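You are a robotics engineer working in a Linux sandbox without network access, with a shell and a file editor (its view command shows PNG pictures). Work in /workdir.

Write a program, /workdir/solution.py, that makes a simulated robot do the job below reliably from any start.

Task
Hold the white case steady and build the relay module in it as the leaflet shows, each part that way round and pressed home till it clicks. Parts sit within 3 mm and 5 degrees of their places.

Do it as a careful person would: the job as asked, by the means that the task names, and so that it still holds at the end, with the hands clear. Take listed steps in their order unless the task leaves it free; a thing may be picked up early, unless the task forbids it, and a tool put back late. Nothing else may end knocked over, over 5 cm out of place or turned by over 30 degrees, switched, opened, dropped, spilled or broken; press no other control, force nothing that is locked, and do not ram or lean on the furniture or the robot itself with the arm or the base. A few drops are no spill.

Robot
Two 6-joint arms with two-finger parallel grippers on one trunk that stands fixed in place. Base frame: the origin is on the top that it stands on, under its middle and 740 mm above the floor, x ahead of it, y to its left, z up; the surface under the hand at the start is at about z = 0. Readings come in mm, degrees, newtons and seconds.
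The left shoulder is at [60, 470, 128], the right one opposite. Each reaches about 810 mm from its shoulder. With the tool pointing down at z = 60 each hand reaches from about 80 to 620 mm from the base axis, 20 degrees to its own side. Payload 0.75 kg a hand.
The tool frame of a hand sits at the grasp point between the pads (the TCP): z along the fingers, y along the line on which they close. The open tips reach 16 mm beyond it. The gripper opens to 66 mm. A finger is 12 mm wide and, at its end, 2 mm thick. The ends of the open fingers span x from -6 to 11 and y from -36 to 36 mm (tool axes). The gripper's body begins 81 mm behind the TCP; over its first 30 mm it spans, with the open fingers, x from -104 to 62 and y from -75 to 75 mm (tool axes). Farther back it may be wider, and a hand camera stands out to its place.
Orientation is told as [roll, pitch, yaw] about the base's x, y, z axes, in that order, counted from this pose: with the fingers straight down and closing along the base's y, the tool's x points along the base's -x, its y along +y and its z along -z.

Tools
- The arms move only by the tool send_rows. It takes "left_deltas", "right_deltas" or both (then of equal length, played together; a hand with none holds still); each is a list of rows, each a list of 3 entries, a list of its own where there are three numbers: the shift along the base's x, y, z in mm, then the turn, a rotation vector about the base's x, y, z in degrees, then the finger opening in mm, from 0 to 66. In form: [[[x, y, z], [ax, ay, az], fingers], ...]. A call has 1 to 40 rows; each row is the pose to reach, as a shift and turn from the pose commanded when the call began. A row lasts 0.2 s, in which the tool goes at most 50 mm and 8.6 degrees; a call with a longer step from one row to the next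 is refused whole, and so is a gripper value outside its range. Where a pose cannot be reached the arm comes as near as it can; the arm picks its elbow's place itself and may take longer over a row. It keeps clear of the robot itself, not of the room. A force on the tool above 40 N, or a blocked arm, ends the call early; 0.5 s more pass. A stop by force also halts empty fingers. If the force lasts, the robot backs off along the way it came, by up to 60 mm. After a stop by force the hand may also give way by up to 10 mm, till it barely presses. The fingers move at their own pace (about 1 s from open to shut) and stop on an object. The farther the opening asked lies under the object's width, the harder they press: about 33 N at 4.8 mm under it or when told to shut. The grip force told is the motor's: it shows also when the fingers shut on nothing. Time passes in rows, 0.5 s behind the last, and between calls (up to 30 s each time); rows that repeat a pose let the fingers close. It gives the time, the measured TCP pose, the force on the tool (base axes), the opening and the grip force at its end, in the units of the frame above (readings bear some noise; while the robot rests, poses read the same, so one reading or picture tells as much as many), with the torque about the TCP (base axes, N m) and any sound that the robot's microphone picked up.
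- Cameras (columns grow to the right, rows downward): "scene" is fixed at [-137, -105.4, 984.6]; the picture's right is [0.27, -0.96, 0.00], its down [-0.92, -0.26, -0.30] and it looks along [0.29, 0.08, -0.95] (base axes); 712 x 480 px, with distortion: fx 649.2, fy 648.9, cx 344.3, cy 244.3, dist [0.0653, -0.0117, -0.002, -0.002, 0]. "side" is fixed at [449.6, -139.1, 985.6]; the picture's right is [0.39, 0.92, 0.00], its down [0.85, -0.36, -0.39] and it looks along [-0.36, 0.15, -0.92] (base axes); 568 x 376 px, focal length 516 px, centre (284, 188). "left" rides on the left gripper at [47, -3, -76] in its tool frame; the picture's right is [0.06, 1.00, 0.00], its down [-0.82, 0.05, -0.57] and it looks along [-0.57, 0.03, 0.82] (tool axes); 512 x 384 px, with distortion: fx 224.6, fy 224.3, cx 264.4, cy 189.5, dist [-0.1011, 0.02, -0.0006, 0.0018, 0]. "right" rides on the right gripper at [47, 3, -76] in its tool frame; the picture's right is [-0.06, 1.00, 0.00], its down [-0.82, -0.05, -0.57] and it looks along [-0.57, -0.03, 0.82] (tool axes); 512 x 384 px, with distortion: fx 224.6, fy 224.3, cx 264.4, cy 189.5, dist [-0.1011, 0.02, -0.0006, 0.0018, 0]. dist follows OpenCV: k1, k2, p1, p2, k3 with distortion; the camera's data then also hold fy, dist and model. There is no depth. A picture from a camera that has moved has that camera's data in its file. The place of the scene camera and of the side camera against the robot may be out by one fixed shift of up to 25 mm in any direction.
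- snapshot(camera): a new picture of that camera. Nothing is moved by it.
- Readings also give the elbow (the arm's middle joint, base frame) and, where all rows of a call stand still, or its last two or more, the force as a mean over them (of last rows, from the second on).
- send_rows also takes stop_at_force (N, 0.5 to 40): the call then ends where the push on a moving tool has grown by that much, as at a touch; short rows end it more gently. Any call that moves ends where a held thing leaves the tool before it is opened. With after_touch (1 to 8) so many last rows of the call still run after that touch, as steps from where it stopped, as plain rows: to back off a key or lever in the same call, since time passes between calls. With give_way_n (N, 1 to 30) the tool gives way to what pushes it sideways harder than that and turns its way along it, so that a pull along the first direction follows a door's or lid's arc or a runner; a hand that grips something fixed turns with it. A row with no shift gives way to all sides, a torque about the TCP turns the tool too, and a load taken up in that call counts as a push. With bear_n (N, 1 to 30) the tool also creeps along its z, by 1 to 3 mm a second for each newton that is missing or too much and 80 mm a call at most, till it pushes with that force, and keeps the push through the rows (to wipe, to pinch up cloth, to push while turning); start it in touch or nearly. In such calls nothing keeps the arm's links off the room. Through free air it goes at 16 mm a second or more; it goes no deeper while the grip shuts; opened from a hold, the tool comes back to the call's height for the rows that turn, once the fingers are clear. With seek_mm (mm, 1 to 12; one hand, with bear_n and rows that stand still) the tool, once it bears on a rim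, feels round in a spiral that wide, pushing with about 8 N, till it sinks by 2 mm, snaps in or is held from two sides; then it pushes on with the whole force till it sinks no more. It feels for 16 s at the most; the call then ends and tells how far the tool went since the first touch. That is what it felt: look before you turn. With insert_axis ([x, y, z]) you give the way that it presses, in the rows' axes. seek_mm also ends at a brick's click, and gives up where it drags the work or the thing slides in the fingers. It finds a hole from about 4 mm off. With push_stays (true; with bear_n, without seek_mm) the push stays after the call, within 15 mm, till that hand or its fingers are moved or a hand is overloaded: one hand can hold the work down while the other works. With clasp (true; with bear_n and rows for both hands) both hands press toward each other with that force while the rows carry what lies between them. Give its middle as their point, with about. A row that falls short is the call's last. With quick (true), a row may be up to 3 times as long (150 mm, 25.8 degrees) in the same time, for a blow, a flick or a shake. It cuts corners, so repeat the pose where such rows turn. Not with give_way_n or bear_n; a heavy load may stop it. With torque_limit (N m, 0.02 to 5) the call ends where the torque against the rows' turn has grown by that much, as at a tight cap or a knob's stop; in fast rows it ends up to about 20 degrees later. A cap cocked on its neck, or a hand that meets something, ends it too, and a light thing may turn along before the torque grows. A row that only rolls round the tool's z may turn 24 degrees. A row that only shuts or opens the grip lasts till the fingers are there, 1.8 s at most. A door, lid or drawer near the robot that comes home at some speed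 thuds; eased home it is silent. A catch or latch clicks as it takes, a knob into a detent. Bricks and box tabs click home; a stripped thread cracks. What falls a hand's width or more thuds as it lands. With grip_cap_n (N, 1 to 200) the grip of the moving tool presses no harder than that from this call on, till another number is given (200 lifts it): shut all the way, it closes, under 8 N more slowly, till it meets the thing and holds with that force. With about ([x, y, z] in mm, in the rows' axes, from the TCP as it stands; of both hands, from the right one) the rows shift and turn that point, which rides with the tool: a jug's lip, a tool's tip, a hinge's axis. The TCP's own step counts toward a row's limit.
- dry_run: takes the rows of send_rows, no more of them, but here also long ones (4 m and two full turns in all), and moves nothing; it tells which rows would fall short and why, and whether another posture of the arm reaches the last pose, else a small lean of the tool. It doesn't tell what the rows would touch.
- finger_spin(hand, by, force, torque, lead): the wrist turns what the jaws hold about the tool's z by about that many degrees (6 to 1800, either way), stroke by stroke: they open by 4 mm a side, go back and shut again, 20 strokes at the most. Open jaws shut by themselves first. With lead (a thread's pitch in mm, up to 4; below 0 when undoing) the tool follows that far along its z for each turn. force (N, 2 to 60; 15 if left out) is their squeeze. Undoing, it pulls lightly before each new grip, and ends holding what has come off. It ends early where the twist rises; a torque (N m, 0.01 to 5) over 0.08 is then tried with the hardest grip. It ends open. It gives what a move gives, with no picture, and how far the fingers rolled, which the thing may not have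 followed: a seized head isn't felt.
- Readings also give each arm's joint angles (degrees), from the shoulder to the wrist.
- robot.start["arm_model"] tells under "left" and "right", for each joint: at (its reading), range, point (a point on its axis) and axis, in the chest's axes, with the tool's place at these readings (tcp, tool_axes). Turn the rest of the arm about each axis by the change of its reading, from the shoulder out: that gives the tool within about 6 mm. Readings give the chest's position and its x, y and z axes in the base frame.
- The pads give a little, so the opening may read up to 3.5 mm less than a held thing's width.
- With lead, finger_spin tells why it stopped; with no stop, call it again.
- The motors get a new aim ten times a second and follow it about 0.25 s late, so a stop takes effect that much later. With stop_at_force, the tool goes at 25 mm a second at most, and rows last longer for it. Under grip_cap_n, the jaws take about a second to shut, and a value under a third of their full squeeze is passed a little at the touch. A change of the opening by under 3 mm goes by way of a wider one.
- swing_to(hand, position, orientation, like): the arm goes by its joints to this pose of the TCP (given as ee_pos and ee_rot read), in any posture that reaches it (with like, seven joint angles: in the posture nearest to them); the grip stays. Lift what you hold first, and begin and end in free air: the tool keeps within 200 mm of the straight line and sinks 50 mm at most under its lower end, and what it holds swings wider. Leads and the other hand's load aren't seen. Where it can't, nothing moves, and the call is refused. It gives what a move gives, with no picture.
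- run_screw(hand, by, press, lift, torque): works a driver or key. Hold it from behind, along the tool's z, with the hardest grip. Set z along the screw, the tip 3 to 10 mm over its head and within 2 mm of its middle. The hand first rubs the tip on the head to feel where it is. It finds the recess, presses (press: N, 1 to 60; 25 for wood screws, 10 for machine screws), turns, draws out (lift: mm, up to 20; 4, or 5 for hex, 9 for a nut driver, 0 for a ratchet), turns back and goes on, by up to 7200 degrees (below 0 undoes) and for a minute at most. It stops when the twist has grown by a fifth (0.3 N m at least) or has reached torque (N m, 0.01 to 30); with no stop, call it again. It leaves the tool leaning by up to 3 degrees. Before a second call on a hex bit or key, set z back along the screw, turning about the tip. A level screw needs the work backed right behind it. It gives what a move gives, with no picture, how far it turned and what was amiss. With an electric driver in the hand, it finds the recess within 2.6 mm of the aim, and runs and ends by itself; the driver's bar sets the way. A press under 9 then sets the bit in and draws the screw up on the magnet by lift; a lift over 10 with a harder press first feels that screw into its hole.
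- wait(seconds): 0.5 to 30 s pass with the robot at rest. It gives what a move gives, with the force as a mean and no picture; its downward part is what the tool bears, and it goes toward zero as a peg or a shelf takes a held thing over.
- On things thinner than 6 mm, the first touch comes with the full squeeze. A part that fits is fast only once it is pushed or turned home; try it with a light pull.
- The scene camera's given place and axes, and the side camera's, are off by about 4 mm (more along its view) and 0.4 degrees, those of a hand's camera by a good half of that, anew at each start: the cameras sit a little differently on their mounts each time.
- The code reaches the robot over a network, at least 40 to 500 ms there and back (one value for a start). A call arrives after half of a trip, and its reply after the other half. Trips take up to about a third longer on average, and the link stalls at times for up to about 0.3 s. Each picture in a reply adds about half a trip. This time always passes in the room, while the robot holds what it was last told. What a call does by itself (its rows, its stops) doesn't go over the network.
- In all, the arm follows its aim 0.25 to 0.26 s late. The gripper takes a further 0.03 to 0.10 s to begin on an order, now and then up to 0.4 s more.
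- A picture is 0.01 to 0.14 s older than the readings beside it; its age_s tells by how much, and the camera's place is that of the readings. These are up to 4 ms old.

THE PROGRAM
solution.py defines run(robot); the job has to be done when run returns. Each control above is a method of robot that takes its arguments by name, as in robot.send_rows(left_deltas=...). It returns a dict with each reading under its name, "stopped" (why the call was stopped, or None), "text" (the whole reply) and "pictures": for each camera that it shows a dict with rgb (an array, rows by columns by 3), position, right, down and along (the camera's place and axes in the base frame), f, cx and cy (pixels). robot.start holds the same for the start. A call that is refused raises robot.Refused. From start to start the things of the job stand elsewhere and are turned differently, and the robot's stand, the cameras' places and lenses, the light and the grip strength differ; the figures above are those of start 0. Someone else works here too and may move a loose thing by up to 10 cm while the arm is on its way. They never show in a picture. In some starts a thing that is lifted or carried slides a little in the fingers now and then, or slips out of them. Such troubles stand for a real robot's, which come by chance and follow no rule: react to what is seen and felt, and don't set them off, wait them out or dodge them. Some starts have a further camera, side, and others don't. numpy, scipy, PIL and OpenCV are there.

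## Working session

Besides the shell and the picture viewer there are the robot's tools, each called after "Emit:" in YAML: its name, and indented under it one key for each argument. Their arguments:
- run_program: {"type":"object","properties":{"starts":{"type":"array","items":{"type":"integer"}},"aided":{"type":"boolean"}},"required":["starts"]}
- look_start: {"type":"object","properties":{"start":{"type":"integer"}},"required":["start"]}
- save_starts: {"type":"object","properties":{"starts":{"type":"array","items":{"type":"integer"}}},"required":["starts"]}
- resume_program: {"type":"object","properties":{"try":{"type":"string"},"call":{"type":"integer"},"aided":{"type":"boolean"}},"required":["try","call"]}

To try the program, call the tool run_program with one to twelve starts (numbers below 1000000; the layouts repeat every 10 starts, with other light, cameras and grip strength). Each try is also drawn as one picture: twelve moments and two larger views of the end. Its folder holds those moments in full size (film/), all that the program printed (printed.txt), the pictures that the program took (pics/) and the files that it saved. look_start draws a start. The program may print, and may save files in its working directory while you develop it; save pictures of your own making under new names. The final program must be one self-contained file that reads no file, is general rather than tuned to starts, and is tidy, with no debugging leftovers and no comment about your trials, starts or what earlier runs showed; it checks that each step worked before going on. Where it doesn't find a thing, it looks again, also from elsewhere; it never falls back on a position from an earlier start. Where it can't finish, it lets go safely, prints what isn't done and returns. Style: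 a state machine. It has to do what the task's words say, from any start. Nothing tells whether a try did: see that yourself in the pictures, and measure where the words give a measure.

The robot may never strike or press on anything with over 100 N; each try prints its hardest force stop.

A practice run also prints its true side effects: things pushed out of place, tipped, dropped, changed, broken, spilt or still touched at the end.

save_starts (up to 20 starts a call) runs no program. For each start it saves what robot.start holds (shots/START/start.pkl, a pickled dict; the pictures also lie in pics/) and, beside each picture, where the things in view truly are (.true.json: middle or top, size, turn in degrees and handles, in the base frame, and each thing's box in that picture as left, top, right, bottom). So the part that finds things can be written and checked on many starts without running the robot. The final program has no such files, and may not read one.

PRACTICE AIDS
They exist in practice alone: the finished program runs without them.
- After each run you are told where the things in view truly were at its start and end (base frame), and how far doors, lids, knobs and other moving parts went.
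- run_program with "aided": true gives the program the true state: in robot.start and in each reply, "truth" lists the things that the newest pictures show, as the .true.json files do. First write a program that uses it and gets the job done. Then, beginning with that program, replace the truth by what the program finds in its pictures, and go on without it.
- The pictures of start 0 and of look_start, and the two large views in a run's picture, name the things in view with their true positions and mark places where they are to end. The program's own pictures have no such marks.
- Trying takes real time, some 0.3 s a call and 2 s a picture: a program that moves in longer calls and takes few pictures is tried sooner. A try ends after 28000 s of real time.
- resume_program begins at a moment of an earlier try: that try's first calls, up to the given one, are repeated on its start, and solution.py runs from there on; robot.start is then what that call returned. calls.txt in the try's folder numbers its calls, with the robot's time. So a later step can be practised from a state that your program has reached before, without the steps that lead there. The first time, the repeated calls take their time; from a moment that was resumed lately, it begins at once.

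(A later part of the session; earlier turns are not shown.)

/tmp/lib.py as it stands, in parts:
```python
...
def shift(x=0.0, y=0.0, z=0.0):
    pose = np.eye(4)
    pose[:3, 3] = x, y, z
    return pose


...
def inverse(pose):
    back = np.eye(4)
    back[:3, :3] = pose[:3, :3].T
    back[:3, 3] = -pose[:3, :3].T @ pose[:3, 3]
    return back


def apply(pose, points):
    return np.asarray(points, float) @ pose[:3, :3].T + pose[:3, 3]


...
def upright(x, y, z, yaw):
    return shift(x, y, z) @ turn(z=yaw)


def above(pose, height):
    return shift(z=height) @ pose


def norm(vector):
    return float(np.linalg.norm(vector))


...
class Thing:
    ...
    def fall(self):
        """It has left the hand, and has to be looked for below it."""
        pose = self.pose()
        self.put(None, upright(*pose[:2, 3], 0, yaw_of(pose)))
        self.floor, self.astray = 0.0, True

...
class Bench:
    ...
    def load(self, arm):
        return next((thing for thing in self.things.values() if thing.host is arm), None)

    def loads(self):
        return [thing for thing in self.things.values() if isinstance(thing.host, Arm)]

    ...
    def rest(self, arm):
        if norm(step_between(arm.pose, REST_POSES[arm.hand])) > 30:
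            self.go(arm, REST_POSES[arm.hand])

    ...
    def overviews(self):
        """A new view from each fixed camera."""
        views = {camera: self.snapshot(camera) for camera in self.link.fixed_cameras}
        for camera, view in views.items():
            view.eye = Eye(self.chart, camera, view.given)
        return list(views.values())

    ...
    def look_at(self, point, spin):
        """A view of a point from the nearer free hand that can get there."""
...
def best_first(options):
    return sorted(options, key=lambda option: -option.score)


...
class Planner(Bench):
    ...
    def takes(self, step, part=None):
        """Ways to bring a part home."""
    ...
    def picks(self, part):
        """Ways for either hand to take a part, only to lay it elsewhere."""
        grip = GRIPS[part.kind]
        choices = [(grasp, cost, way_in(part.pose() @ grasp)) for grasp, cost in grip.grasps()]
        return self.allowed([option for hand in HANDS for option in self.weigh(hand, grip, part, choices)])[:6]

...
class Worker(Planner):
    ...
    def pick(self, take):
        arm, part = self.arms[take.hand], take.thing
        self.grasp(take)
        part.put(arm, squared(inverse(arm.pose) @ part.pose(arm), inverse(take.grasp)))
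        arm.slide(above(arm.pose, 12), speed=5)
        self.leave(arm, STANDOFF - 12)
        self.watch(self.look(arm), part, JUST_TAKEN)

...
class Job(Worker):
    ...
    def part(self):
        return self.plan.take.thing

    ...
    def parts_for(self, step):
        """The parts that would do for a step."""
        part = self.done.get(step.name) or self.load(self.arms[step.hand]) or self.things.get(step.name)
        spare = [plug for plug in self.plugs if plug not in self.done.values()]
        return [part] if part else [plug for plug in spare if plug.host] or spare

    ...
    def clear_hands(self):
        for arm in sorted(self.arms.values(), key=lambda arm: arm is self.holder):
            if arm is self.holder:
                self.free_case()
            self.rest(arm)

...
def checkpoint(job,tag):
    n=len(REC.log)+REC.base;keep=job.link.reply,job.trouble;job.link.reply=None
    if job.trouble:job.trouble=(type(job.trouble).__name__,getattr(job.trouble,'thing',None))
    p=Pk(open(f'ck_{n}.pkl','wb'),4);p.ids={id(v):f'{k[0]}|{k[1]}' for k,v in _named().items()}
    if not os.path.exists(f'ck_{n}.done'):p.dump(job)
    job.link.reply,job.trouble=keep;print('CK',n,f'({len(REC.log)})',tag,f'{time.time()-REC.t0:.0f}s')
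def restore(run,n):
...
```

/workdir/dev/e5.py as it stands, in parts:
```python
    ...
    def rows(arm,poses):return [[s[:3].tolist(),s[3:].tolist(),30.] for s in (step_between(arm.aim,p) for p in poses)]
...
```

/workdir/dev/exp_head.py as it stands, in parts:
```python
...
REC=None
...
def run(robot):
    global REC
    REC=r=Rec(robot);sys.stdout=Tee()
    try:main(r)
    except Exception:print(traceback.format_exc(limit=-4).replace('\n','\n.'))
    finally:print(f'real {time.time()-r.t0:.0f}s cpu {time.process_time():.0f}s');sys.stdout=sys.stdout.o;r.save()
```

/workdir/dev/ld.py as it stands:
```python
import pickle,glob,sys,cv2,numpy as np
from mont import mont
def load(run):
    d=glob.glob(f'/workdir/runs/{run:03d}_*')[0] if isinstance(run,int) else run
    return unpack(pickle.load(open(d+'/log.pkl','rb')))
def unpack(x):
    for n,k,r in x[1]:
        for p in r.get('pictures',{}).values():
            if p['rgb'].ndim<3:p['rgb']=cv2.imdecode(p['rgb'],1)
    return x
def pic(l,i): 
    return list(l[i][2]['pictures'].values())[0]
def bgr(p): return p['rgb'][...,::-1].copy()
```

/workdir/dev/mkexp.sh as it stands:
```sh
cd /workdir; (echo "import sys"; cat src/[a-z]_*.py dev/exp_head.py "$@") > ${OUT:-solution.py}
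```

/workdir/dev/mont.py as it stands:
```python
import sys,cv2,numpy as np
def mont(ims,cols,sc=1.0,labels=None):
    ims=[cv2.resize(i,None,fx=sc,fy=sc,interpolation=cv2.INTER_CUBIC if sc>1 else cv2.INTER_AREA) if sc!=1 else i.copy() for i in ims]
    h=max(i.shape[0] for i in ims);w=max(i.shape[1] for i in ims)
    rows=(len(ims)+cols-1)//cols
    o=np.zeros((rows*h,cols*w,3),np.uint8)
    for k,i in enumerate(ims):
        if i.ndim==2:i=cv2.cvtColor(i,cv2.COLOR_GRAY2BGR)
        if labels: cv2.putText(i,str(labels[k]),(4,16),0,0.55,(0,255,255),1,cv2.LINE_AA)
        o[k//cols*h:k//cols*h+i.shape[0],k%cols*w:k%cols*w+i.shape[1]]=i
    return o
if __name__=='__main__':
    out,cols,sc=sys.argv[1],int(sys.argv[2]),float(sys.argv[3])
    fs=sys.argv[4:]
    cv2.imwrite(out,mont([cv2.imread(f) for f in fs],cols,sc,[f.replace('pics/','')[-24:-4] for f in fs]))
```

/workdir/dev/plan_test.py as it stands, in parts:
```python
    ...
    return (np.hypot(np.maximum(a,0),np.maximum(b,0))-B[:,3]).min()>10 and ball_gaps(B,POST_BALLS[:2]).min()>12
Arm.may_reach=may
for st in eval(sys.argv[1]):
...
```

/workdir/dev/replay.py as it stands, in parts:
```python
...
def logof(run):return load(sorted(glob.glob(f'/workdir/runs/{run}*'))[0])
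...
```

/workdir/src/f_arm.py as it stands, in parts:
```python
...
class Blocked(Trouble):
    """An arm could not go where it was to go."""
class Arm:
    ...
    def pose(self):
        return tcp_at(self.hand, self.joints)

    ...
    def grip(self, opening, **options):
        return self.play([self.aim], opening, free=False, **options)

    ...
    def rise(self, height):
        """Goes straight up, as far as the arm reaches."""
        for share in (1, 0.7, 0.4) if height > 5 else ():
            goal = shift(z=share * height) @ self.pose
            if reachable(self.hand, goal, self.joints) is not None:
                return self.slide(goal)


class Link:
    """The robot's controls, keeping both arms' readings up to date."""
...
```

```bash
cd /workdir/dev; sed -i 's/^Arm.may_reach=may/Arm.may_reach=may;Job.clear_hands=lambda j:setattr(j,"hold",None)/' plan_test.py; timeout 570 python plan_test.py "range(10)" 2>&1 | tail -30 | cut -c1-300
```

```text
0 boa 7H H       hoo 14H H ROOMcase [  9. -16. -10.] right 16 fro 8[y90p-6 y0p-54 e73]H Rh16 fro 9[y90p-24 y180p-45 e70]H Rh16 bac 7[y90p-12 y180p-45 e75]H ROOMcase [  0. -33. -10.] right 16 ROOMplug [-38.  53.   0.] right 15 bac 8[y-90p-0 y0p-54 e58]H 18s
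1 boa 5H H       hoo 11H H ROOMcase [ 68.   0. -10.] left 15 Rh16 fro 6[y-90p24 y0p-45 e55]H Rh16 fro 7[y90p-6 y180p-54 e85]H Rh16 bac 9[y-90p-0 y180p-54 e67]H bac 5[y90p-18 y0p-45 e55]H 8s
2 boa 7H H       hoo 15H H fro 13[y90p-6 y0p-54 e81]H ROOMcase [ 16. -29. -19.] right 16 Rh16 fro 11[y-90p24 y180p-45 e59]H Rh16 bac 13[y90p-18 y180p-45 e58]H bac 8[y-90p-0 y0p-54 e59]H 9s
3 ROOMcase [  0.   0. -19.] left 16 boa 8H H       hoo 15H H ROOMcase [ 16.  -9. -10.] right 15 fro 7[y90p-30 y0p-50 e46]H Rh13 fro 10[y90p-12 y180p-54 e89]H Rh16 bac 6[y-90p-0 y180p-54 e59]H ROOMplug [34. 56.  0.] right 8 bac 13[y90p-18 y0p-50 e58]H 14s
4 boa 9H H       hoo 15H H ROOMcase [ 16. -29. -10.] right 16 fro 6[y90p-6 y0p-54 e85]H Rh16 fro 6[y90p-24 y180p-45 e52]H Rh16 bac 15[y90p-18 y180p-45 e72]H ROOMplug [-10. -64.   0.] right 16 bac 6[y-90p-0 y0p-54 e59]H 11s
5 boa 7H H       hoo 15H H ROOMcase [33.  0.  0.] left 16 Rh16 fro 4[y-90p24 y0p-45 e48]H ROOMcase [  0.   0. -10.] right 10 Rh16 fro 13[y90p-6 y180p-54 e92]H ROOMcase [-18.   0.   0.] right 16 Rh16 bac 8[y-90p-0 y180p-54 e68]H bac 14[y90p-24 y0p-45 e65]H 24s
6 boa 7H ora 9H blu 9      hoo 15H H fro 13[y90p-6 y0p-54 e73]H Rh15 fro 9[y90p-24 y180p-45 e68]H Rh16 bac 15[y90p-18 y180p-45 e79]H ROOMcase [  0. -33. -10.] right 16 bac 8[y-90p-0 y0p-54 e59]H 6s
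7 ROOMcase [  0.   0. -10.] left 16 boa 8H H       hoo 15H H ROOMcase [  0. -50. -10.] right 16 fro 6[y90p-24 y0p-45 e52]H ROOMplug [ 18. -62.   0.] right 5 Rh16 fro 13[y90p-6 y180p-54 e85]H Rh16 bac 6[y-90p-0 y180p-54 e57]H bac 15[y90p-18 y0p-45 e70]H 11s
8 boa 7H ora 7H blu 7 blu 7 ora 8 con 8 fus 8 rad 8 hoo 11H H fro 8[y90p-6 y0p-54 e75]H ROOMcase [18.  0. 10.] right 15 Rh16 fro 9[y-90p24 y180p-45 e64]H Rh16 bac 11[y90p-18 y180p-45 e56]H bac 8[y-90p-0 y0p-54 e60]H 5s
9 boa 7H H       hoo 15H H ROOMcase [ 29. -16.  19.] right 13 Rh16 fro 10[y-90p24 y0p-45 e57]H Rh16 fro 11[y90p-6 y180p-54 e83]H Rh16 bac 9[y-90p-0 y180p-54 e64]H bac 11[y90p-18 y0p-45 e55]H 9s
```

```bash
cd /workdir; cat > dev/e29.py <<'E'
def main(r):
    job=restore('047_start87',471)
    job.run();print(job.link.clicks,job.link.pops)
E
sh dev/mkexp.sh dev/e29.py; sed -n '469,473p' runs/047_start87/calls.txt | cut -c1-120
```

```text
469 714.6 s send_rows
470 716.7 s send_rows
471 716.9 s snapshot
472 717.7 s dry_run
473 717.9 s dry_run
```

Emit:
resume_program:
  try: "047_start87"
  call: 471

```text
start 87: the program ran to its end; ended at 1144 s after 392 calls; force stops 0; side effects: none; picture: runs/049_start87/film.png
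truly, at the start (base frame, mm): white module case middle [186.0, 52.0, 7.0], turned -104.0 degrees; green relay board middle [55.0, 269.0, 28.0], turned -105.0 degrees; orange relay middle [228.0, -158.0, 21.0], turned -93.0 degrees; blue relay middle [223.0, -254.0, 21.0], turned -93.0 degrees; blue relay middle [225.0, -206.0, 21.0], turned -93.0 degrees; orange relay middle [220.0, -302.0, 21.0], turned -93.0 degrees; silver converter module middle [166.0, -195.0, 20.0], turned -93.0 degrees; red radio module middle [168.0, -151.0, 22.0], turned -93.0 degrees; yellow fuse middle [164.0, -233.0, 19.0], turned -93.0 degrees; grey module hood middle [215.0, 304.0, 24.0], turned -112.0 degrees; black display middle [161.0, -293.0, 15.0], turned -93.0 degrees; green terminal plug middle [73.0, -49.0, 7.0], turned -82.0 degrees; green terminal plug middle [55.0, -133.0, 7.0], turned -63.0 degrees; green terminal plug middle [72.0, -283.0, 7.0], turned 78.0 degrees; green terminal plug middle [69.0, -201.0, 7.0], turned 122.0 degrees; leaflet middle [431.0, 11.0, 133.0], turned -105.0 degrees
truly, at the end (base frame, mm): white module case middle [193.0, 44.0, 7.0], turned -105.0 degrees; green relay board middle [193.0, 44.0, 24.0], turned -105.0 degrees; orange relay middle [209.0, 105.0, 28.0], turned -105.0 degrees; blue relay middle [201.0, 72.0, 28.0], turned -104.0 degrees; blue relay middle [205.0, 89.0, 28.0], turned -105.0 degrees; orange relay middle [196.0, 56.0, 29.0], turned -105.0 degrees; silver converter module middle [187.0, 18.0, 27.0], turned -105.0 degrees; red radio module middle [182.0, 0.0, 29.0], turned -105.0 degrees; yellow fuse middle [178.0, -17.0, 26.0], turned -105.0 degrees; grey module hood middle [193.0, 44.0, 34.0], turned -105.0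 degrees; black display middle [184.0, 9.0, 61.0], turned -105.0 degrees; green terminal plug middle [248.0, 67.0, 22.0], turned 75.0 degrees; green terminal plug middle [230.0, -3.0, 22.0], turned 75.0 degrees; green terminal plug middle [138.0, 21.0, 22.0], turned -103.0 degrees; green terminal plug middle [156.0, 91.0, 22.0], turned -105.0 degrees; parts holder middle [197.0, -227.0, 6.0], turned -94.0 degrees
RELAY: the left arm was held up: out of reach
The module is built.
14 0
real 535s cpu 23s
```

```bash
cd /workdir; grep -v '^   see\|every row\|would fall\|^  offset' runs/049_start87/trace.txt | grep -v 'rate.* q 0.[0-5]' | cut -c1-200 | head -40; grep -c 'every row\|would fall' runs/049_start87/trace.txt;  grep 'would fall' runs/049_start87/trace.txt | grep -c 'other arm'
```

```text
CK 471 (0) CHOOSE front left plug 0s
CK 528 (57) RELAY front right plug 25s
   rate 59 left plug 3 q 0.82 sup 0.93 at [ 67. -47.   3.] -83 tilt 0.7
  ! 60 ["left hand out of reach, approached as far as the arm can: row 5 (row 5: the arm would meet the robot's body; short by 6.0 mm and 1.0 degrees)"]
RELAY: the left arm was held up: out of reach
CK 531 (60) RECOVER front right plug 28s
CK 537 (66) CHOOSE front right plug 31s
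CK 581 (110) RELAY front right plug 41s
   rate 112 right plug 2 q 0.73 sup 0.83 at [  64. -281.    1.] 78 tilt 1.8
   rate 125 right case q 0.62 sup 0.76 at [184.  -1.  -1.] -113 tilt 0.4
CK 601 (130) CHOOSE front right plug 66s
  plan 11 take 14 plug 2 y90p-6 hold 13 y180p-54 x (89.3, 0)
CK 602 (131) HOLD front right plug 67s
   rate 135 right case q 0.83 sup 0.89 at [184.  -1.   1.] -114 tilt 0.5
CK 612 (141) PICK front right plug 76s
   rate 143 left case q 0.71 sup 0.84 at [185.  -1.  -0.] -113 tilt 0.2
CK 621 (150) ALIGN front right plug 100s
   rate 152 left case q 0.61 sup 0.79 at [184.  -1.   0.] -113 tilt 0.5
CK 637 (166) PRESS front right plug 131s
  ! 173 ['heard: snap']
CK 647 (176) RELEASE front right plug 150s
CK 650 (179) CHOOSE front right plug 156s
CK 672 (201) RELAY back right plug 172s
   rate 203 right plug 4 q 0.82 sup 0.89 at [  47. -132.    0.] -63 tilt 0.5
   rate 212 right case q 0.65 sup 0.80 at [185.  -0.  -0.] -115 tilt 0.5
CK 690 (219) CHOOSE back right plug 195s
  plan 6 take 14 plug 4 y-90p-0 hold 13 y180p-54 x (89.3, 0)
CK 691 (220) HOLD back right plug 197s
   rate 224 right case q 0.82 sup 0.87 at [185.  -0.   1.] -115 tilt 0.5
CK 703 (232) PICK back right plug 208s
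   rate 234 left case q 0.66 sup 0.81 at [184.   0.   0.] -116 tilt 0.5
CK 714 (243) ALIGN back right plug 240s
   rate 245 left case q 0.66 sup 0.81 at [185.   0.   0.] -115 tilt 0.6
CK 721 (250) PRESS back right plug 271s
  ! 257 ['heard: snap']
CK 731 (260) RELEASE back right plug 294s
CK 734 (263) CHOOSE back right plug 301s
CK 763 (292) MAKE_ROOM back left plug 326s
   rate 294 right plug 3 q 0.79 sup 0.88 at [ 64. -47.  -3.] -82 tilt 1.5
   rate 308 right plug 3 q 0.80 sup 0.88 at [  82. -107.   -2.] -83 tilt 0.9
150
0
```

```bash
cd /workdir; grep -l 'left the tool\|thud' runs/*/trace.txt | while read f; do echo $f; grep -n 'left the tool\|thud' $f | grep '!' | cut -c1-120 | head -3; n=$(grep -n 'left the tool\|thud' $f | head -1 | cut -d: -f1); head -$n $f | grep '^CK' | tail -1; tail -3 $f | grep -i 'built\|not done' | cut -c1-80; done; echo; grep -c 'has slid' runs/04*/trace.txt | grep -v ':0'
```

```text
runs/031_start22/trace.txt
30:  ! 43 ['stopped in row 5 (left hand): the held thing left the tool; the commanded pose is now the measured one']
CK 430 (28) lined 62s
runs/035_start16/trace.txt
210:  ! 130 ['stopped in row 7 (right hand): the held thing left the tool; the commanded pose is now the measured one']
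CK 123 (123) RECOVER front plug 1 262s
Not done: front plug 1, front plug 2, back plug 1, back plug 2
runs/035_start8/trace.txt
295:  ! 179 ['stopped in row 1 (left hand): the held thing left the tool; the commanded pose is now the measured one']
CK 175 (175) RECOVER front plug 2 330s
Not done: front plug 2, back plug 1, back plug 2, a part that came loose again
runs/036_start31/trace.txt
646:  ! 607 ['heard: thud', 'stopped in row 12 (right hand): the held thing left the tool; the commanded pose is now the
CK 606 (606) ALIGN front plug 1 1371s
Not done: a part that came loose again
runs/043_start66/trace.txt
382:  ! 382 ['stopped in row 9 (right hand): the held thing left the tool; the commanded pose is now the measured one']
CK 381 (381) ALIGN display 852s
Not done: display, front left plug, front right plug, back right plug, back left
runs/047_start80/trace.txt
175:  ! 45 ['stopped in row 8 (left hand): the held thing left the tool; the commanded pose is now the measured one']
CK 44 (44) ALIGN board 261s
The module is built.

runs/046_start73/trace.txt:2
```

```bash
cd /workdir; cat src/b_solid.py src/d_view.py src/d_wsearch.py
```

```text
# ----------------------------------------------------------------------------
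# Solid models: convex pieces with a colour each, which rays can be cast at.
# ----------------------------------------------------------------------------

COLOURS = {
    'table': (122, 154, 178), 'white': (228, 228, 226), 'key': (222, 70, 56),
    'pcb': (44, 106, 62), 'header': (74, 160, 80), 'socket': (60, 58, 62),
    'hole': (30, 30, 32), 'fins': (215, 215, 220), 'hood': (184, 186, 192),
    'band': (44, 96, 186), 'ink': (55, 55, 58), 'tray': (62, 61, 66),
    'orange': (226, 122, 38), 'blue': (44, 86, 180), 'silver': (175, 176, 182),
    'red': (170, 40, 36), 'yellow': (216, 184, 40), 'label': (225, 225, 228),
    'gold': (200, 160, 70), 'black': (48, 47, 52), 'screen': (150, 178, 145),
    'plug': (74, 165, 84), 'screw': (150, 150, 150), 'finger': (30, 31, 33),
}
NAMES = list(COLOURS)
PALETTE = np.array([COLOURS[name] for name in NAMES], np.float32)
SIDE_SHADE = 0.62
MAX_PLANES = 12


def prism(outline, z0, z1, colour):
    """A convex, counter-clockwise outline raised from z0 to z1."""
    outline = np.array(outline, float)
    after = np.roll(outline, -1, axis=0)
    normals = (after - outline)[:, ::-1] * [1, -1]
    normals /= np.linalg.norm(normals, axis=1, keepdims=True)
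    planes = [[0, 0, 1, z1], [0, 0, -1, -z0]]
    planes += [[n[0], n[1], 0, n @ p] for n, p in zip(normals, outline)]
    edges = [[[*p, z1], [*q, z1]] for p, q in zip(outline, after)]
    if z1 - z0 > 0.5:
        edges += [[[*p, z0], [*q, z0]] for p, q in zip(outline, after)]
        edges += [[[*p, z0], [*p, z1]] for p in outline]
    return np.array(planes, float), np.array(edges, float), colour


def box(x0, x1, y0, y1, z0, z1, colour):
    (x0, x1), (y0, y1) = sorted((x0, x1)), sorted((y0, y1))
    return prism([(x0, y0), (x1, y0), (x1, y1), (x0, y1)], z0, z1, colour)


def patch(x0, x1, y0, y1, z, colour):
    return box(x0, x1, y0, y1, z, z + 0.05, colour)


def dot(x, y, radius, z, colour):
    angles = np.radians(np.arange(8) * 45 + 22.5)
    return prism(np.c_[x + radius * np.cos(angles), y + radius * np.sin(angles)], z, z + 0.05, colour)


def loft(first, second, colour):
    """The convex body between two rings of as many corners."""
    first, second = np.array(first, float), np.array(second, float)
    planes = np.unique((ConvexHull(np.r_[first, second]).equations * [1, 1, 1, -1]).round(5), axis=0)
    edges = np.stack([np.r_[first, second, first],
                      np.r_[np.roll(first, 1, axis=0), np.roll(second, 1, axis=0), second]], axis=1)
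    return planes, edges, colour


class Shape:
    """Convex pieces, with their edges cut into short lengths."""

    def __init__(self, pieces, spacing=5.0):
        self.planes = np.zeros((len(pieces), MAX_PLANES, 4), np.float32)
        self.planes[:, :, 3] = 1
        for k, (planes, _, _) in enumerate(pieces):
            self.planes[k, :len(planes)] = planes
        self.colours = np.array([NAMES.index(colour) for _, _, colour in pieces])
        edges = np.concatenate([edges for _, edges, _ in pieces])
        spans = edges[:, 1] - edges[:, 0]
        counts = np.maximum(1, np.round(np.linalg.norm(spans, axis=1) / spacing)).astype(int)
        edge_of = np.repeat(np.arange(len(counts)), counts)
        along = np.concatenate([(np.arange(n) + 0.5) / n for n in counts])
        self.points = edges[edge_of, 0] + spans[edge_of] * along[:, None]
        self.halves = (spans / counts[:, None] / 2)[edge_of]
        self.low, self.high = edges.min(axis=(0, 1)), edges.max(axis=(0, 1))
        self.middle = (self.low + self.high) / 2


def cast(bodies, origin, rays):
    """First hits of rays on (shape, pose) pairs: depth, colour number and normal."""
    depth = np.full(len(rays), np.inf, np.float32)
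    colour = np.full(len(rays), NAMES.index('table'))
    normal = np.zeros((len(rays), 3), np.float32)
    for shape, pose in bodies:
        start = apply(inverse(pose), origin).astype(np.float32)
        local = (rays @ pose[:3, :3]).astype(np.float32) + np.float32(1e-9)
        low, high = (shape.low - 0.1 - start) / local, (shape.high + 0.1 - start) / local
        near = np.flatnonzero(np.minimum(low, high).max(axis=1) < np.maximum(low, high).min(axis=1))
        if not len(near):
            continue
        planes = shape.planes.transpose(1, 0, 2)
        slope = planes[:, :, :3] @ local[near].T + np.float32(1e-12)
        reach = (planes[:, :, 3] - planes[:, :, :3] @ start)[:, :, None] / slope
        entries = np.where(slope < 0, reach, -np.inf)
        enter, leave = entries.max(axis=0), np.where(slope > 0, reach, np.inf).min(axis=0)
        enter = np.where((enter < leave) & (enter > 0), enter, np.inf)
        piece, index = enter.argmin(axis=0), np.arange(len(near))
        closer = enter[piece, index] < depth[near]
        piece, index = piece[closer], index[closer]
        face = entries[:, piece, index].argmax(axis=0)
        depth[near[index]] = enter[piece, index]
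        colour[near[index]] = shape.colours[piece]
        normal[near[index]] = shape.planes[piece, face, :3] @ pose[:3, :3].T
    return depth, colour, normal


# ----------------------------------------------------------------------------
# Seeing: fitting a model's edges to a picture gives its pose in the camera.
# ----------------------------------------------------------------------------


class View:
    """One picture with its lens. All model poses in it are in the camera's frame."""

    def __init__(self, picture):
        self.rgb = np.asarray(picture['rgb'], np.float32)
        self.smooth = cv2.GaussianBlur(self.rgb, (0, 0), 0.7)
        self.size = np.array(self.rgb.shape[1::-1])
        self.focal = np.array([picture['f'], picture.get('fy', picture['f'])])
        self.centre = np.array([picture['cx'], picture['cy']])
        self.dist = np.array(picture.get('dist', np.zeros(5)), float)
        axes = np.array([picture['right'], picture['down'], picture['along']], float).T
        self.given = shift(*picture['position'])
        self.given[:3, :3] = Rotation.from_matrix(axes).as_matrix()
        self.eye, self.fingers, self.colours = None, [], None

    @property
    def pose(self):
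        return self.eye.pose() if self.eye else self.given

    def project(self, points):
        depth = np.maximum(points[..., 2], 1.0)
        x, y = points[..., 0] / depth, points[..., 1] / depth
        k1, k2, p1, p2, k3 = self.dist[:5]
        r2 = np.minimum(x * x + y * y, 4.0)
        gain = 1 + r2 * (k1 + r2 * (k2 + r2 * k3))
        u = x * gain + 2 * p1 * x * y + p2 * (r2 + 2 * x * x)
        v = y * gain + 2 * p2 * x * y + p1 * (r2 + 2 * y * y)
        return np.stack([u, v], axis=-1) * self.focal + self.centre

    def inside(self, pixels, margin=2):
        return ((pixels > margin) & (pixels < self.size - 1 - margin)).all(axis=-1)

    def sample(self, pixels):
        flat = pixels.reshape(len(pixels), -1, 2).astype(np.float32)
        found = cv2.remap(self.smooth, flat[..., 0], flat[..., 1], cv2.INTER_LINEAR,
                          borderMode=cv2.BORDER_REPLICATE)
        return found.reshape(*pixels.shape[:-1], 3)


def crowding(middles, spans):
    """How many of the lengths lie on top of each one in the picture, itself included."""
    ways, apart = unit(spans), middles - middles[:, None]
    along = np.abs((apart * ways[:, None]).sum(axis=2))
    across = np.abs(apart[..., 0] * ways[:, 1:] - apart[..., 1] * ways[:, :1])
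    overlap = np.clip(1 - along / np.linalg.norm(spans, axis=1), 0, 1)
    return (overlap * np.exp(-0.5 * (across / 1.5) ** 2) * (np.abs(ways @ ways.T) > 0.97)).sum(axis=1)


class Edges:
    """The lengths of edge that a group of bodies should show, and the contrast across each."""

    def __init__(self, view, group, pose, others, up, is_held=False):
        bodies = [(shape, pose @ place) for shape, place in group] + list(others)
        points = np.concatenate([apply(place, shape.points) for shape, place in group])
        halves = np.concatenate([shape.halves @ place[:3, :3].T for shape, place in group])
        seen, half = apply(pose, points), halves @ pose[:3, :3].T
        span = view.project(seen + half) - view.project(seen - half)
        keep = np.flatnonzero(view.inside(view.project(seen), 4) & (seen[:, 2] > 20)
                              & (np.linalg.norm(span, axis=1) > 1.5))
        distance = np.linalg.norm(seen[keep], axis=1)
        keep = keep[cast(bodies + view.fingers, np.zeros(3), unit(seen[keep]))[0] > distance - 0.6]
        rays, across = unit(seen[keep]), unit(np.cross(seen[keep], half[keep]))
        rays = np.r_[rays + across * 1.3 / view.focal[0], rays - across * 1.3 / view.focal[0]]
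        depth, colour, normal = cast(bodies + view.fingers, np.zeros(3), rays)
        level = np.where(normal.any(axis=1), np.abs(normal @ up), 1.0)
        shade = np.log(PALETTE[colour] * (SIDE_SHADE + (1 - SIDE_SHADE) * level)[:, None] + 15)
        n = len(keep)
        contrast = shade[:n] - shade[n:]
        same = colour[:n] == colour[n:]
        height = (rays * normal).sum(axis=1) * np.minimum(depth, 1e4)
        flat = same & ((normal[:n] * normal[n:]).sum(axis=1) > 0.9) & (np.abs(height[:n] - height[n:]) < 2)
        own = NAMES.index('finger') in group[0][0].colours
        at_finger = (colour[:n] == NAMES.index('finger')) | (colour[n:] == NAMES.index('finger'))
        good = ~flat & (~same if own else ~at_finger | (is_held & (np.abs(contrast).max(axis=1) > 1)))
        keep = keep[good]
        self.points, self.halves = points[keep], halves[keep]
        self.across = across[good] @ pose[:3, :3]
        shiny = colour == NAMES.index('silver')
        self.contrast, self.same = contrast[good], (same | shiny[:n] | shiny[n:])[good]
        self.worth = (np.clip(np.linalg.norm(span[keep], axis=1) / 8, 0.3, 1) * np.where(self.same, 0.5, 1)
                      / crowding(view.project(seen[keep]), span[keep]))
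        self.pixels = self.normals = self.peaks = self.spots = self.reach = None

    def measure(self, view, pose, reach):
        """Samples the picture across each length: how much each offset looks like that edge."""
        seen, half = apply(pose, self.points), self.halves @ pose[:3, :3].T
        self.pixels = view.project(seen)
        span = (view.project(seen + half) - view.project(seen - half)) / 2
        self.normals = unit(span)[:, ::-1] * [1, -1]
        towards = view.project(seen + 0.1 * self.across @ pose[:3, :3].T) - self.pixels
        self.normals *= np.sign((towards * self.normals).sum(axis=1))[:, None]
        offsets, taps = np.arange(-reach - 2, reach + 3), np.linspace(-0.75, 0.75, 5)
        grid = (self.pixels[:, None, None] + self.normals[:, None, None] * offsets[:, None, None]
                + span[:, None, None] * taps[:, None])
        profile = view.sample(grid).mean(axis=2)
        rise = profile[:, 2:] - profile[:, :-2]
        relative = rise / ((profile[:, 2:] + profile[:, :-2]) / 2 + 25)
        brightness = self.contrast.mean(axis=1)
        hue = self.contrast - brightness[:, None]
        sure = np.where(self.same, 0.0, np.clip(np.abs(brightness) / 0.5, 0, 1))
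        light = relative.mean(axis=2) * np.where(brightness < 0, -1, 1)[:, None]
        wrong_way = np.where(self.same, 0.7, 0.6 - 1.1 * sure)[:, None]
        tint = (relative * unit(hue)[:, None]).sum(axis=2)
        tinted = np.clip(np.linalg.norm(hue, axis=1) / 0.3, 0, 1)[:, None]
        response = (np.where(light > 0, light, -light * wrong_way) * (1 - 0.6 * tinted * (1 - sure[:, None]))
                    + 1.5 * tinted * tint)
        peak = (response[:, 1:-1] > response[:, :-2]) & (response[:, 1:-1] >= response[:, 2:])
        strength = np.clip((response[:, 1:-1] - 0.02) / 0.12, 0, 1) * view.inside(grid[:, 2:-2, 2], 1)
        rival = cv2.dilate(response.astype(np.float32), np.ones((1, 9), np.uint8))[:, 1:-1]
        self.peaks = strength * peak * np.clip(response[:, 1:-1] / np.maximum(rival, 1e-6), 0, 1)
        steepest = summit(np.linalg.norm(rise, axis=2), 1.5)
        self.spots = offsets[2:-2] + np.where(np.abs(steepest) < 1.3, steepest, summit(response))
        self.reach = reach

    def offsets(self, view, pose):
        return ((view.project(apply(pose, self.points)) - self.pixels) * self.normals).sum(axis=1)

    def slopes(self, view, pose, pivot):
        """Change of each offset with a twist of the group about a frame of its own."""
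        base = self.offsets(view, pose)
        nudged = [pose @ pivot @ from_twist(0.01 * axis) @ inverse(pivot) for axis in np.eye(6)]
        return base, np.stack([self.offsets(view, p) - base for p in nudged], axis=1) / 0.01

    def match(self, offsets, blur):
        """For each length, the residual to the edges found near it, and a weight."""
        gaps = self.spots - offsets[:, None]
        odds = self.peaks * np.exp(-0.5 * (gaps / blur) ** 2)
        total = odds.sum(axis=1)
        return (odds * gaps).sum(axis=1) / (total + 1e-9), total / (total + 0.25)


def summit(values, limit=0.5):
    """Sub-sample place of the top of a parabola through each three neighbours."""
    curve = 2 * values[:, 1:-1] - values[:, :-2] - values[:, 2:]
    place = 0.5 * (values[:, 2:] - values[:, :-2]) / np.maximum(curve, 1e-6)
    return np.where(curve > 0, np.clip(place, -limit, limit), limit)


@dataclass
class Fit:
    pose: np.ndarray           # in the camera's frame
    support: float = 0.0       # how much of the model's edges the picture shows
    count: int = 0             # lengths of edge in sight
    seen: np.ndarray = None    # in the base frame
    quality: float = 0.0       # by edges and colours together
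    in_sight: float = 0.0      # the share of its colours that nothing hides
    lead: float = 0.0          # in quality, over the other ways round


def fit(view, group, guess, doubt, others=(), pivot=None, up=None, reach=10, is_held=False):
    """Refines the pose of a rigid group of bodies in the camera's frame.

    doubt: how far off the guess may be (mm and degrees, in the pivot's axes).
    is_held: whether edges that are seen against a finger count too.
    """
    pivot = shift(*group[0][0].middle) if pivot is None else pivot
    up = guess[:3, 2] if up is None else up
    doubt, twist = np.array(doubt, float), np.zeros(6)

    def posed(values):
        return guess @ pivot @ from_twist(values) @ inverse(pivot)

    rounds = ((reach, (2.5, 1.8, 1.4)), (5, (1.4, 1.1, 0.9)), (3, (0.9, 0.8, 0.8)))
    for number, (span, blurs) in enumerate(rounds):
        if number < 2:
            edges = Edges(view, group, posed(twist), others, up, is_held)
            if len(edges.points) < 8:
                return Fit(guess)
            worth = edges.worth
        edges.measure(view, posed(twist), span)
        if number == 0 and reach > 4:
            twist = best_start(edges, edges.slopes(view, guess, pivot)[1], doubt, worth)
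        for blur in blurs:
            offsets, slopes = edges.slopes(view, posed(twist), pivot)
            residual, weight = edges.match(offsets, blur)
            weighted = slopes.T * (weight * worth)
            information = weighted @ slopes + np.diag(doubt ** -2.0)
            twist = twist + np.linalg.solve(information, weighted @ residual - twist / doubt ** 2)
    _, weight = edges.match(edges.offsets(view, posed(twist)), 0.8)
    return Fit(posed(twist), float(weight @ worth / worth.sum() / 0.8), len(worth))


def best_start(edges, slopes, doubt, worth):
    """The twist that lays most edges on the picture's, by sampling ever nearer the best ones."""
    random = np.random.default_rng(0)
    rows = np.arange(len(worth))[:, None]
    field = np.pad(edges.peaks, ((0, 0), (1, 1))).astype(np.float32)
    best, scale = np.zeros((1, 6)), 1.0
    for count, width in ((2500, 1.6), (900, 1.3), (500, 1.0)):
        trials = np.r_[best, best[random.integers(len(best), size=count)]
                       + random.normal(size=(count, 6)) * doubt * scale]
        soft = np.minimum(cv2.GaussianBlur(field, (9, 1), width) * 2.5 * width, 1) * worth[:, None]
        soft[:, [0, -1]] = 0
        columns = np.clip(np.rint(slopes @ trials.T).astype(int) + edges.reach + 1, 0, field.shape[1] - 1)
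        score = soft[rows, columns].sum(axis=0) / worth.sum() - 0.004 * ((trials / doubt) ** 2).sum(axis=1)
        best, scale = trials[np.argsort(-score)[:12]], scale * 0.35
    return best[0]
# ----------------------------------------------------------------------------
# Searching: a model's colours are tried all over the table.
# ----------------------------------------------------------------------------

FAMILIES = (('table',), ('white', 'fins', 'hood', 'silver', 'label', 'screen'), ('socket', 'tray', 'black'),
            ('pcb', 'header', 'plug'), ('band', 'blue'), ('key', 'red'), ('orange',), ('yellow',))
FAMILY = np.array([next((k for k, names in enumerate(FAMILIES) if name in names), -1) for name in NAMES])


def soft(value, limit, width):
    return 0.5 + 0.5 * np.tanh((value - limit) / width)


class Colours:
    """How much each pixel of a view looks like each family of colours."""

    def __init__(self, view, covers, balls):
        self.view = view
        logs = np.log(cv2.GaussianBlur(view.rgb, (0, 0), 0.8) + 8)
        red, green = logs[..., 0] - logs[..., 2], logs[..., 1] - logs[..., 2]
        table = (red > -0.7) & (red < -0.14) & (green > -0.33) & (green < -0.02) & (logs[..., 2] > 4.4)
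        if table.mean() > 0.02:
            logs += np.log(PALETTE[0] + 8) - np.median(logs[table], axis=0)
        light = logs.mean(axis=2) - np.log(PALETTE[0] + 8).mean()
        warmth, verdure = logs[..., 0] - logs[..., 2], logs[..., 1] - logs[..., ::2].mean(axis=2)
        warm, blue = soft(warmth, 0.3, 0.15), soft(-warmth, 0.68, 0.14)
        green = soft(verdure, 0.2, 0.07) * (1 - warm)
        plain = (1 - warm) * (1 - blue) * (1 - green)
        dark, lit, cool = soft(-light, 0.45, 0.15), soft(light, -0.9, 0.15), soft(-warmth, 0.235, 0.05)
        yellow, red = soft(verdure / np.maximum(warmth, 0.3), 0.26, 0.08), soft(-verdure, 0.09, 0.06)
        bluish = soft(-warmth, 0.235 + 0.25 * np.clip(light, -0.4, 0), 0.05)
        self.maps = np.stack([plain * lit * bluish, plain * lit * (1 - cool), plain * dark, green, blue,
                              warm * red, warm * (1 - red) * (1 - yellow), warm * yellow], axis=2)
        self.maps[..., 5] = cv2.dilate(self.maps[..., 5], np.ones((5, 5), np.uint8))
        glare = cv2.dilate(soft(view.smooth.min(axis=2), 240, 8), np.ones((5, 5), np.uint8))
        self.maps = np.maximum(self.maps, 0.5 * glare[..., None])
        self.maps[self.covered(view.fingers + covers, balls)] = -1

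    def covered(self, bodies, balls):
        view = self.view
        columns, rows = np.meshgrid(*[np.arange(2, side, 4.0) for side in view.size])
        pixels = (np.c_[columns.ravel(), rows.ravel()] - view.centre) / view.focal
        flat = cv2.undistortPoints(pixels[:, None], np.eye(3), view.dist)[:, 0]
        hit = np.isfinite(cast(bodies, np.zeros(3), unit(np.c_[flat, np.ones(len(flat))]))[0])
        hit = cv2.dilate(hit.reshape(rows.shape).astype(np.uint8), np.ones((3, 3), np.uint8))
        hidden = cv2.resize(hit, tuple(view.size), interpolation=cv2.INTER_NEAREST)
        for centre, ball in zip(apply(inverse(view.pose), balls[:, :3]), balls):
            if centre[2] > max(60, 0.6 * norm(centre[:2])):
                radius = int((ball[3] + 8) * view.focal[0] / centre[2])
                cv2.circle(hidden, tuple(int(value) for value in view.project(centre)), radius, 1, -1)
        hidden = hidden > 0
        hidden[[0, -1]] = hidden[:, [0, -1]] = True
        return hidden

    def scores(self, pattern, pose, shifts=np.zeros((1, 3)), doubt=0.07):
        """How well a pattern matches, and how much of it is in sight, for each shift of a pose in the camera's frame.

        doubt: what the hidden parts cost.
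        """
        points, family, parts, shares = pattern
        spots = self.view.project(apply(pose, points) + shifts[:, None])
        spots = np.clip(spots + 0.5, 0, self.view.size - 1).astype(np.int32)
        values = self.maps[spots[..., 1], spots[..., 0], family]
        in_sight = (values >= 0).astype(np.float32) @ parts
        matches, weights = np.maximum(values, 0) @ parts / (in_sight + 1e-6), in_sight * shares
        share, evidence = weights.sum(axis=1), (np.log(matches + 0.04) * weights).sum(axis=1)
        return np.exp((evidence - 0.07 - (doubt - 0.07) * (1 - share)) / (share + 0.06)), share


def pattern_of(group, eye, floor, count):
    """Points of a group, and of the table round its foot, as seen from eye.

    They fall into parts by colour and by side, and every part has to match.
    """
    outline = np.concatenate([apply(place, shape.points) for shape, place in group])
    feet = eye[:2] + (outline[:, :2] - eye[:2]) * (eye[2] - floor) / np.maximum(eye[2] - outline[:, 2:], 60)
    low, high = np.maximum(feet.min(axis=0), -240), np.minimum(feet.max(axis=0), 240)
    spacing = np.sqrt(np.prod(np.maximum(high - low, 10)) / (8 * count))
    rim = int(np.clip(9 / spacing, 2, 9))
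    xs, ys = np.meshgrid(*[np.arange(a - rim * spacing, b + rim * spacing, spacing) for a, b in zip(low, high)])
    ground = np.c_[xs.ravel(), ys.ravel(), np.full(xs.size, floor)]
    rays = unit(ground - eye)
    depth, colour, _ = cast(group, eye, rays)
    hit = np.isfinite(depth)
    points = np.where(hit[:, None], eye + rays * np.minimum(depth, 1e5)[:, None], ground)
    near = cv2.dilate(hit.reshape(xs.shape).astype(np.uint8), np.ones((2 * rim + 1,) * 2, np.uint8)).ravel() > 0
    near &= cKDTree(outline[outline[:, 2] < floor + 16]).query(points)[0] < np.where(hit, 80, 45)
    family, part = FAMILY[colour], 4 * FAMILY[colour]
    near &= family >= 0
    for large in np.flatnonzero(np.bincount(family[near], minlength=1) > 0.15 * near.sum()):
        own = points[near & (family == large), :2]
        x, y = ((points[:, :2] - own.mean(axis=0)) / (own.std(axis=0) + 1)).T
        part += (family == large) * (2 * (x > y) + (x > -y))
    kinds = np.unique(part[near])
    members = [np.flatnonzero(near & (part == kind)) for kind in kinds]
    roots = np.sqrt(np.bincount(family[near]))
    shares = np.maximum(roots / roots.sum(), np.minimum(0.05 * roots, 0.13))[kinds // 4]
    shares /= np.bincount(kinds // 4)[kinds // 4]
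    shares /= shares.sum()
    random = np.random.default_rng(2)
    picks = [random.permutation(chosen)[:int(np.ceil(count * share))] for chosen, share in zip(members, shares)]
    parts = np.repeat(np.eye(len(picks), dtype=np.float32), [len(chosen) for chosen in picks], axis=0)
    picks = np.concatenate(picks)
    return points[picks], family[picks], parts / parts.sum(axis=0), shares


def grid_of(middle, reach, spacing):
    ticks = [np.arange(-(side // spacing), side // spacing + 1) * spacing for side in np.broadcast_to(reach, 2)]
    return np.array([[middle[0] + x, middle[1] + y, 0] for x in ticks[0] for y in ticks[1]])


def candidates(colours, group, base, middle, reach, yaws, count):
    """Likely poses of a group that lies like base, anywhere within reach of the middle."""
    view, camera, eye = colours.view, inverse(colours.view.pose), colours.view.pose[:3, 3]
    size = norm(group[0][0].high[:2] - group[0][0].low[:2])
    spacing = np.clip(size / 14, 4, 12)
    group = [(shape, base @ place) for shape, place in group]

    def seen_at(spot, yaw, points):
        return pattern_of(group, apply(inverse(upright(*spot, yaw)), eye), 0, points)

    def swept(pattern, spots, yaw):
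        return colours.scores(pattern, camera @ turn(z=yaw), spots @ camera[:3, :3].T, 0.6 if size < 80 else 0.4)[0]

    spots = grid_of(middle, reach, spacing)
    spots = spots[view.inside(view.project(apply(camera, spots)), -60)]
    if not len(spots):
        return []
    scores = np.array([swept(seen_at(spots.mean(axis=0), yaw, 80), spots, yaw) for yaw in yaws])
    found = []
    for _ in range(count):
        row, column = np.unravel_index(scores.argmax(), scores.shape)
        spot, yaw = spots[column], yaws[row]
        is_alike = (np.abs(wrapped(2 * (yaws - yaw))) < 50) | (size < 80)
        scores[np.ix_(is_alike, np.linalg.norm(spots - spot, axis=1) < max(size / 6, 18))] = 0
        for fineness in (2, 5):
            pattern, near = seen_at(spot, yaw, 240), grid_of(spot, 4.1 * spacing / fineness, spacing / fineness)
            turns = yaw + np.arange(-3, 4) * 8 / fineness
            local = np.array([swept(pattern, near, turned) for turned in turns])
            row, column = np.unravel_index(local.argmax(), local.shape)
            spot, yaw = near[column], turns[row]
        found.append((float(local.max()), upright(*spot, yaw) @ base))
    return sorted(found, key=lambda pair: -pair[0])
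```

```bash
cd /workdir/dev; cat > q.py <<'E'
from replay import *
for run,c,h in(('036_start31',607,'right'),('043_start66',382,'right'),('047_start80',45,'left')):
    s,l=logof(run);print(run)
    for i in range(c-6,c+2):
        n,k,r=l[i-1]
        if h+'_ee_pos' in r:print('  ',i,n,len(k.get(h+'_deltas',[])),r['t'],r[h+'_ee_pos'],r[h+'_opening'],r.get('heard'))
    print('   rows',[np.round(x[0]).tolist() for x in l[c-1][1][h+'_deltas']][:14], len(l[c-1][1][h+'_deltas']))
E
timeout 300 python q.py; grep -i 'side eff' -A3 ../runs/043_start66/*.txt | cut -c1-300 | head; ls ../runs/043_start66 | grep -v ck_; python -c "
import json,glob
d=json.load(open(glob.glob('../shots/8/pics/*scene.true.json')[0]));print(d[2] if isinstance(d,list) else d)"
```

```text
036_start31
   601 send_rows 0 1022.4 [236.4, -296.1, 231.7] 20.7 None
   602 send_rows 0 1028.0 [236.6, -295.9, 231.4] 20.7 None
   603 send_rows 0 1029.5 [236.7, -295.9, 231.3] 20.7 None
   604 send_rows 0 1030.6 [236.7, -295.9, 231.3] 20.7 None
   605 send_rows 0 1032.2 [236.7, -295.9, 231.2] 20.7 None
   606 send_rows 0 1033.8 [236.8, -295.9, 231.1] 20.7 pop
   607 send_rows 27 1036.8 [256.6, -143.5, 243.8] 0.0 thud
   608 wait 0 1038.4 [256.9, -144.5, 243.9] 0.0 None
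   rows [[4.0, 2.0, 10.0], [7.0, 7.0, 23.0], [12.0, 25.0, 25.0], [16.0, 42.0, 27.0], [19.0, 61.0, 27.0], [21.0, 80.0, 27.0], [22.0, 99.0, 26.0], [21.0, 118.0, 24.0], [20.0, 138.0, 21.0], [17.0, 158.0, 17.0], [13.0, 177.0, 13.0], [8.0, 197.0, 8.0], [2.0, 216.0, 2.0], [-6.0, 235.0, -5.0]] 27
043_start66
   377 send_rows 4 644.4 [213.1, -309.3, 34.0] 52.5 None
   378 send_rows 1 645.6 [213.5, -309.4, 32.9] 36.8 None
   379 send_rows 6 647.6 [212.2, -309.5, 42.9] 36.8 None
   380 send_rows 5 649.4 [212.9, -310.2, 81.1] 36.8 None
   382 send_rows 13 652.4 [246.1, -148.0, 122.0] 0.0 None
   383 wait 0 654.3 [245.8, -151.1, 121.5] 0.0 None
   rows [[2.0, 4.0, -3.0], [8.0, 20.0, 4.0], [17.0, 47.0, 15.0], [24.0, 75.0, 24.0], [29.0, 104.0, 31.0], [31.0, 133.0, 38.0], [31.0, 162.0, 43.0], [28.0, 192.0, 46.0], [23.0, 221.0, 48.0], [14.0, 250.0, 48.0], [3.0, 278.0, 46.0], [-6.0, 296.0, 44.0], [-11.0, 304.0, 43.0]] 13
047_start80
   39 send_rows 6 113.1 [47.8, 264.6, 46.5] 29.9 None
   40 send_rows 2 114.4 [48.2, 265.6, 46.1] 29.9 None
   41 send_rows 1 115.7 [49.0, 266.7, 45.2] 13.7 None
   42 send_rows 5 117.6 [50.6, 269.1, 55.0] 13.7 None
   43 send_rows 7 120.0 [50.6, 234.3, 89.1] 13.7 None
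   45 send_rows 26 123.7 [-16.9, 193.3, 219.2] 0.0 None
   46 wait 0 125.6 [-16.5, 193.5, 218.0] 0.0 None
   rows [[-6.0, -4.0, 8.0], [-14.0, -13.0, 23.0], [-27.0, -23.0, 48.0], [-40.0, -31.0, 74.0], [-53.0, -35.0, 101.0], [-66.0, -37.0, 128.0], [-78.0, -35.0, 155.0], [-90.0, -30.0, 182.0], [-100.0, -22.0, 209.0], [-97.0, -25.0, 215.0], [-84.0, -37.0, 206.0], [-71.0, -49.0, 196.0], [-56.0, -59.0, 186.0], [-40.0, -69.0, 176.0]] 26
calls.txt
film
film.png
log.pkl
notes.pkl
pics
printed.txt
solution.py
trace.txt
{'time_s': 0.0, 'things': [{'name': 'white module case', 'centre': [174.0, -5.0, 7.0], 'size': [204.0, 92.0, 14.0], 'yaw': -90.0, 'tilt': 0, 'foot_top_z': [0.0, 14.0], 'box': [267, 278, 393, 339]}, {'name': 'green relay board', 'centre': [61.0, 297.0, 28.0], 'size': [153.0, 85.0, 32.0], 'yaw': -71.0, 'tilt': 0, 'foot_top_z': [12.0, 44.0], 'box': [61, 365, 232, 478]}, {'name': 'orange relay', 'centre': [262.0, -177.0, 21.0], 'size': [13.0, 29.0, 32.0], 'yaw': -87.0, 'tilt': 0, 'foot_top_z': [5.0, 37.0], 'box': [384, 241, 402, 261]}, {'name': 'blue relay', 'centre': [268.0, -272.0, 21.0], 'size': [13.0, 29.0, 32.0], 'yaw': -87.0, 'tilt': 0, 'foot_top_z': [5.0, 37.0]}, {'name': 'blue relay', 'centre': [265.0, -224.0, 21.0], 'size': [13.0, 29.0, 32.0], 'yaw': -87.0, 'tilt': 0, 'foot_top_z': [5.0, 37.0], 'box': [406, 234, 416, 252]}, {'name': 'orange relay', 'centre': [271.0, -320.0, 21.0], 'size': [13.0, 29.0, 32.0], 'yaw': -87.0, 'tilt': 0, 'foot_top_z': [5.0, 37.0], 'box': [446, 224, 462, 242]}, {'name': 'silver converter module', 'centre': [204.0, -220.0, 20.0], 'size': [16.0, 32.0, 29.0], 'yaw': -87.0, 'tilt': 0, 'foot_top_z': [5.0, 34.0], 'box': [437, 251, 447, 267]}, {'name': 'red radio module', 'centre': [202.0, -176.0, 22.0], 'size': [13.0, 32.0, 34.0], 'yaw': -87.0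, 'tilt': 0, 'foot_top_z': [5.0, 39.0], 'box': [407, 252, 411, 265]}, {'name': 'yellow fuse', 'centre': [207.0, -258.0, 19.0], 'size': [12.0, 22.0, 28.0], 'yaw': -87.0, 'tilt': 0, 'foot_top_z': [5.0, 33.0], 'box': [445, 243, 460, 260]}, {'name': 'grey module hood', 'centre': [193.0, 270.0, 24.0], 'size': [153.0, 56.0, 48.0], 'yaw': -103.0, 'tilt': 0, 'foot_top_z': [0.0, 48.0], 'box': [62, 308, 205, 387]}, {'name': 'black display', 'centre': [210.0, -318.0, 15.0], 'size': [52.0, 38.0, 20.0], 'yaw': -87.0, 'tilt': 0, 'foot_top_z': [5.0, 25.0], 'box': [458, 237, 495, 256]}, {'name': 'green terminal plug', 'centre': [-9.0, -127.0, 7.0], 'size': [22.0, 13.0, 26.0], 'yaw': -65.0, 'tilt': 90, 'foot_top_z': [0.0, 13.0], 'box': [478, 327, 503, 345]}, {'name': 'green terminal plug', 'centre': [79.0, -178.0, 7.0], 'size': [22.0, 13.0, 26.0], 'yaw': -126.0, 'tilt': 90, 'foot_top_z': [0.0, 13.0], 'box': [463, 295, 481, 309]}, {'name': 'green terminal plug', 'centre': [18.0, -224.0, 7.0], 'size': [22.0, 13.0, 26.0], 'yaw': 79.0, 'tilt': 90, 'foot_top_z': [0.0, 13.0], 'box': [513, 299, 537, 316]}, {'name': 'green terminal plug', 'centre': [4.0, -292.0, 7.0], 'size': [22.0, 13.0, 26.0], 'yaw': 78.0, 'tilt': 90, 'foot_top_z': [0.0, 13.0], 'box': [553, 292, 578, 307]}, {'name': 'leaflet', 'centre': [486.0, 7.0, 133.0], 'size': [420.0, 193.0, 265.0], 'yaw': -79.0, 'tilt': 0, 'foot_top_z': [0.0, 265.0], 'box': [83, 87, 355, 300]}]}
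```

```bash
cd /workdir; cat > dev/e30.py <<'E'
DROP=[None]
_send=Link.call
def call(link,control,**a):
    if control=='send_rows' and DROP[0]:
        hand,d=DROP[0];rows=a.get(hand+'_deltas')
        if rows:
            far=[k for k,x in enumerate(rows) if norm(x[0])>d]
            if far:
                a[hand+'_deltas']=rows=rows[:far[0]+4]
                for x in rows[far[0]:]:x[2]=66.
                DROP[0]=None;_send(link,control,**a);arm=link.arms[hand];arm.aim=arm.read_pose;arm.adrift=True;arm.opening=66.
                raise Blocked('dropped')
    return _send(link,control,**a)
Link.call=call
def main(r):
    global STOP,VERBOSE
    VERBOSE=0
    job=Job(r);rng=np.random.default_rng(int(r.start['left_ee_pos'][0]*10))
    STOP=lambda j:len(j.done)==1
    job.run();job.clear_hands()
    steps=[STEPS[k] for k in rng.permutation([rng.choice([1,4]),rng.choice([2,3]),5,6,7,9])]+[STEPS[10]]
    for step in steps:
        try:
            parts=job.parts_for(step);takes=[t for p in parts for t in job.takes(step,p)] or [t for p in parts for t in job.picks(p) if t.hand=='right']
            take=best_first(takes)[0];part=take.thing;arm=job.arms['right'];job.pick(take)
            DROP[0]=('right',rng.uniform(40,170))
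            try:job.go(arm,above(job.case.pose()@shift(-30,0,110)@take.grasp,0))
            except Blocked as b:pass
            if DROP[0]:DROP[0]=None;arm.grip(66)
            part.fall();job.link.call('wait',seconds=1);job.rest(arm)
            job.fallen=part.name;checkpoint(job,'FALLEN '+part.name)
            job.overviews();point=part.pose()[:2,3].copy();T=[t for t in REC.log[-1][2]['truth']+REC.log[-2][2].get('truth',[]) if part.kind in t['name']]
            part.put(None,None)
            for spin in(0,90):
                v=job.look_at(point,spin);T+=[t for t in REC.log[-1][2]['truth'] if part.kind in t['name']]
            t=min(T,key=lambda t:norm(t['centre'][:2]-point)-100*(t['tilt'] not in((0,) if part.kind!='plug' else(90,))))
            print('DROP',len(REC.log),part.name,point,t['centre'],t['tilt'],t['foot_top_z'],'in tray frame',apply(inverse(job.tray.pose()),t['centre'])[:2],'case',apply(inverse(job.case.pose()),t['centre'])[:2])
            part.put(None,upright(*t['centre'][:2],t['foot_top_z'][0],0));job.clear_hands()
        except Trouble as t:
            print('trouble',step.name,t)
            try:job.arms['right'].rise(50);job.arms['right'].grip(66)
            except Trouble:pass
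            for p in job.loads():p.fall()
E
sh dev/mkexp.sh dev/e30.py
```

```text
(no output)
```

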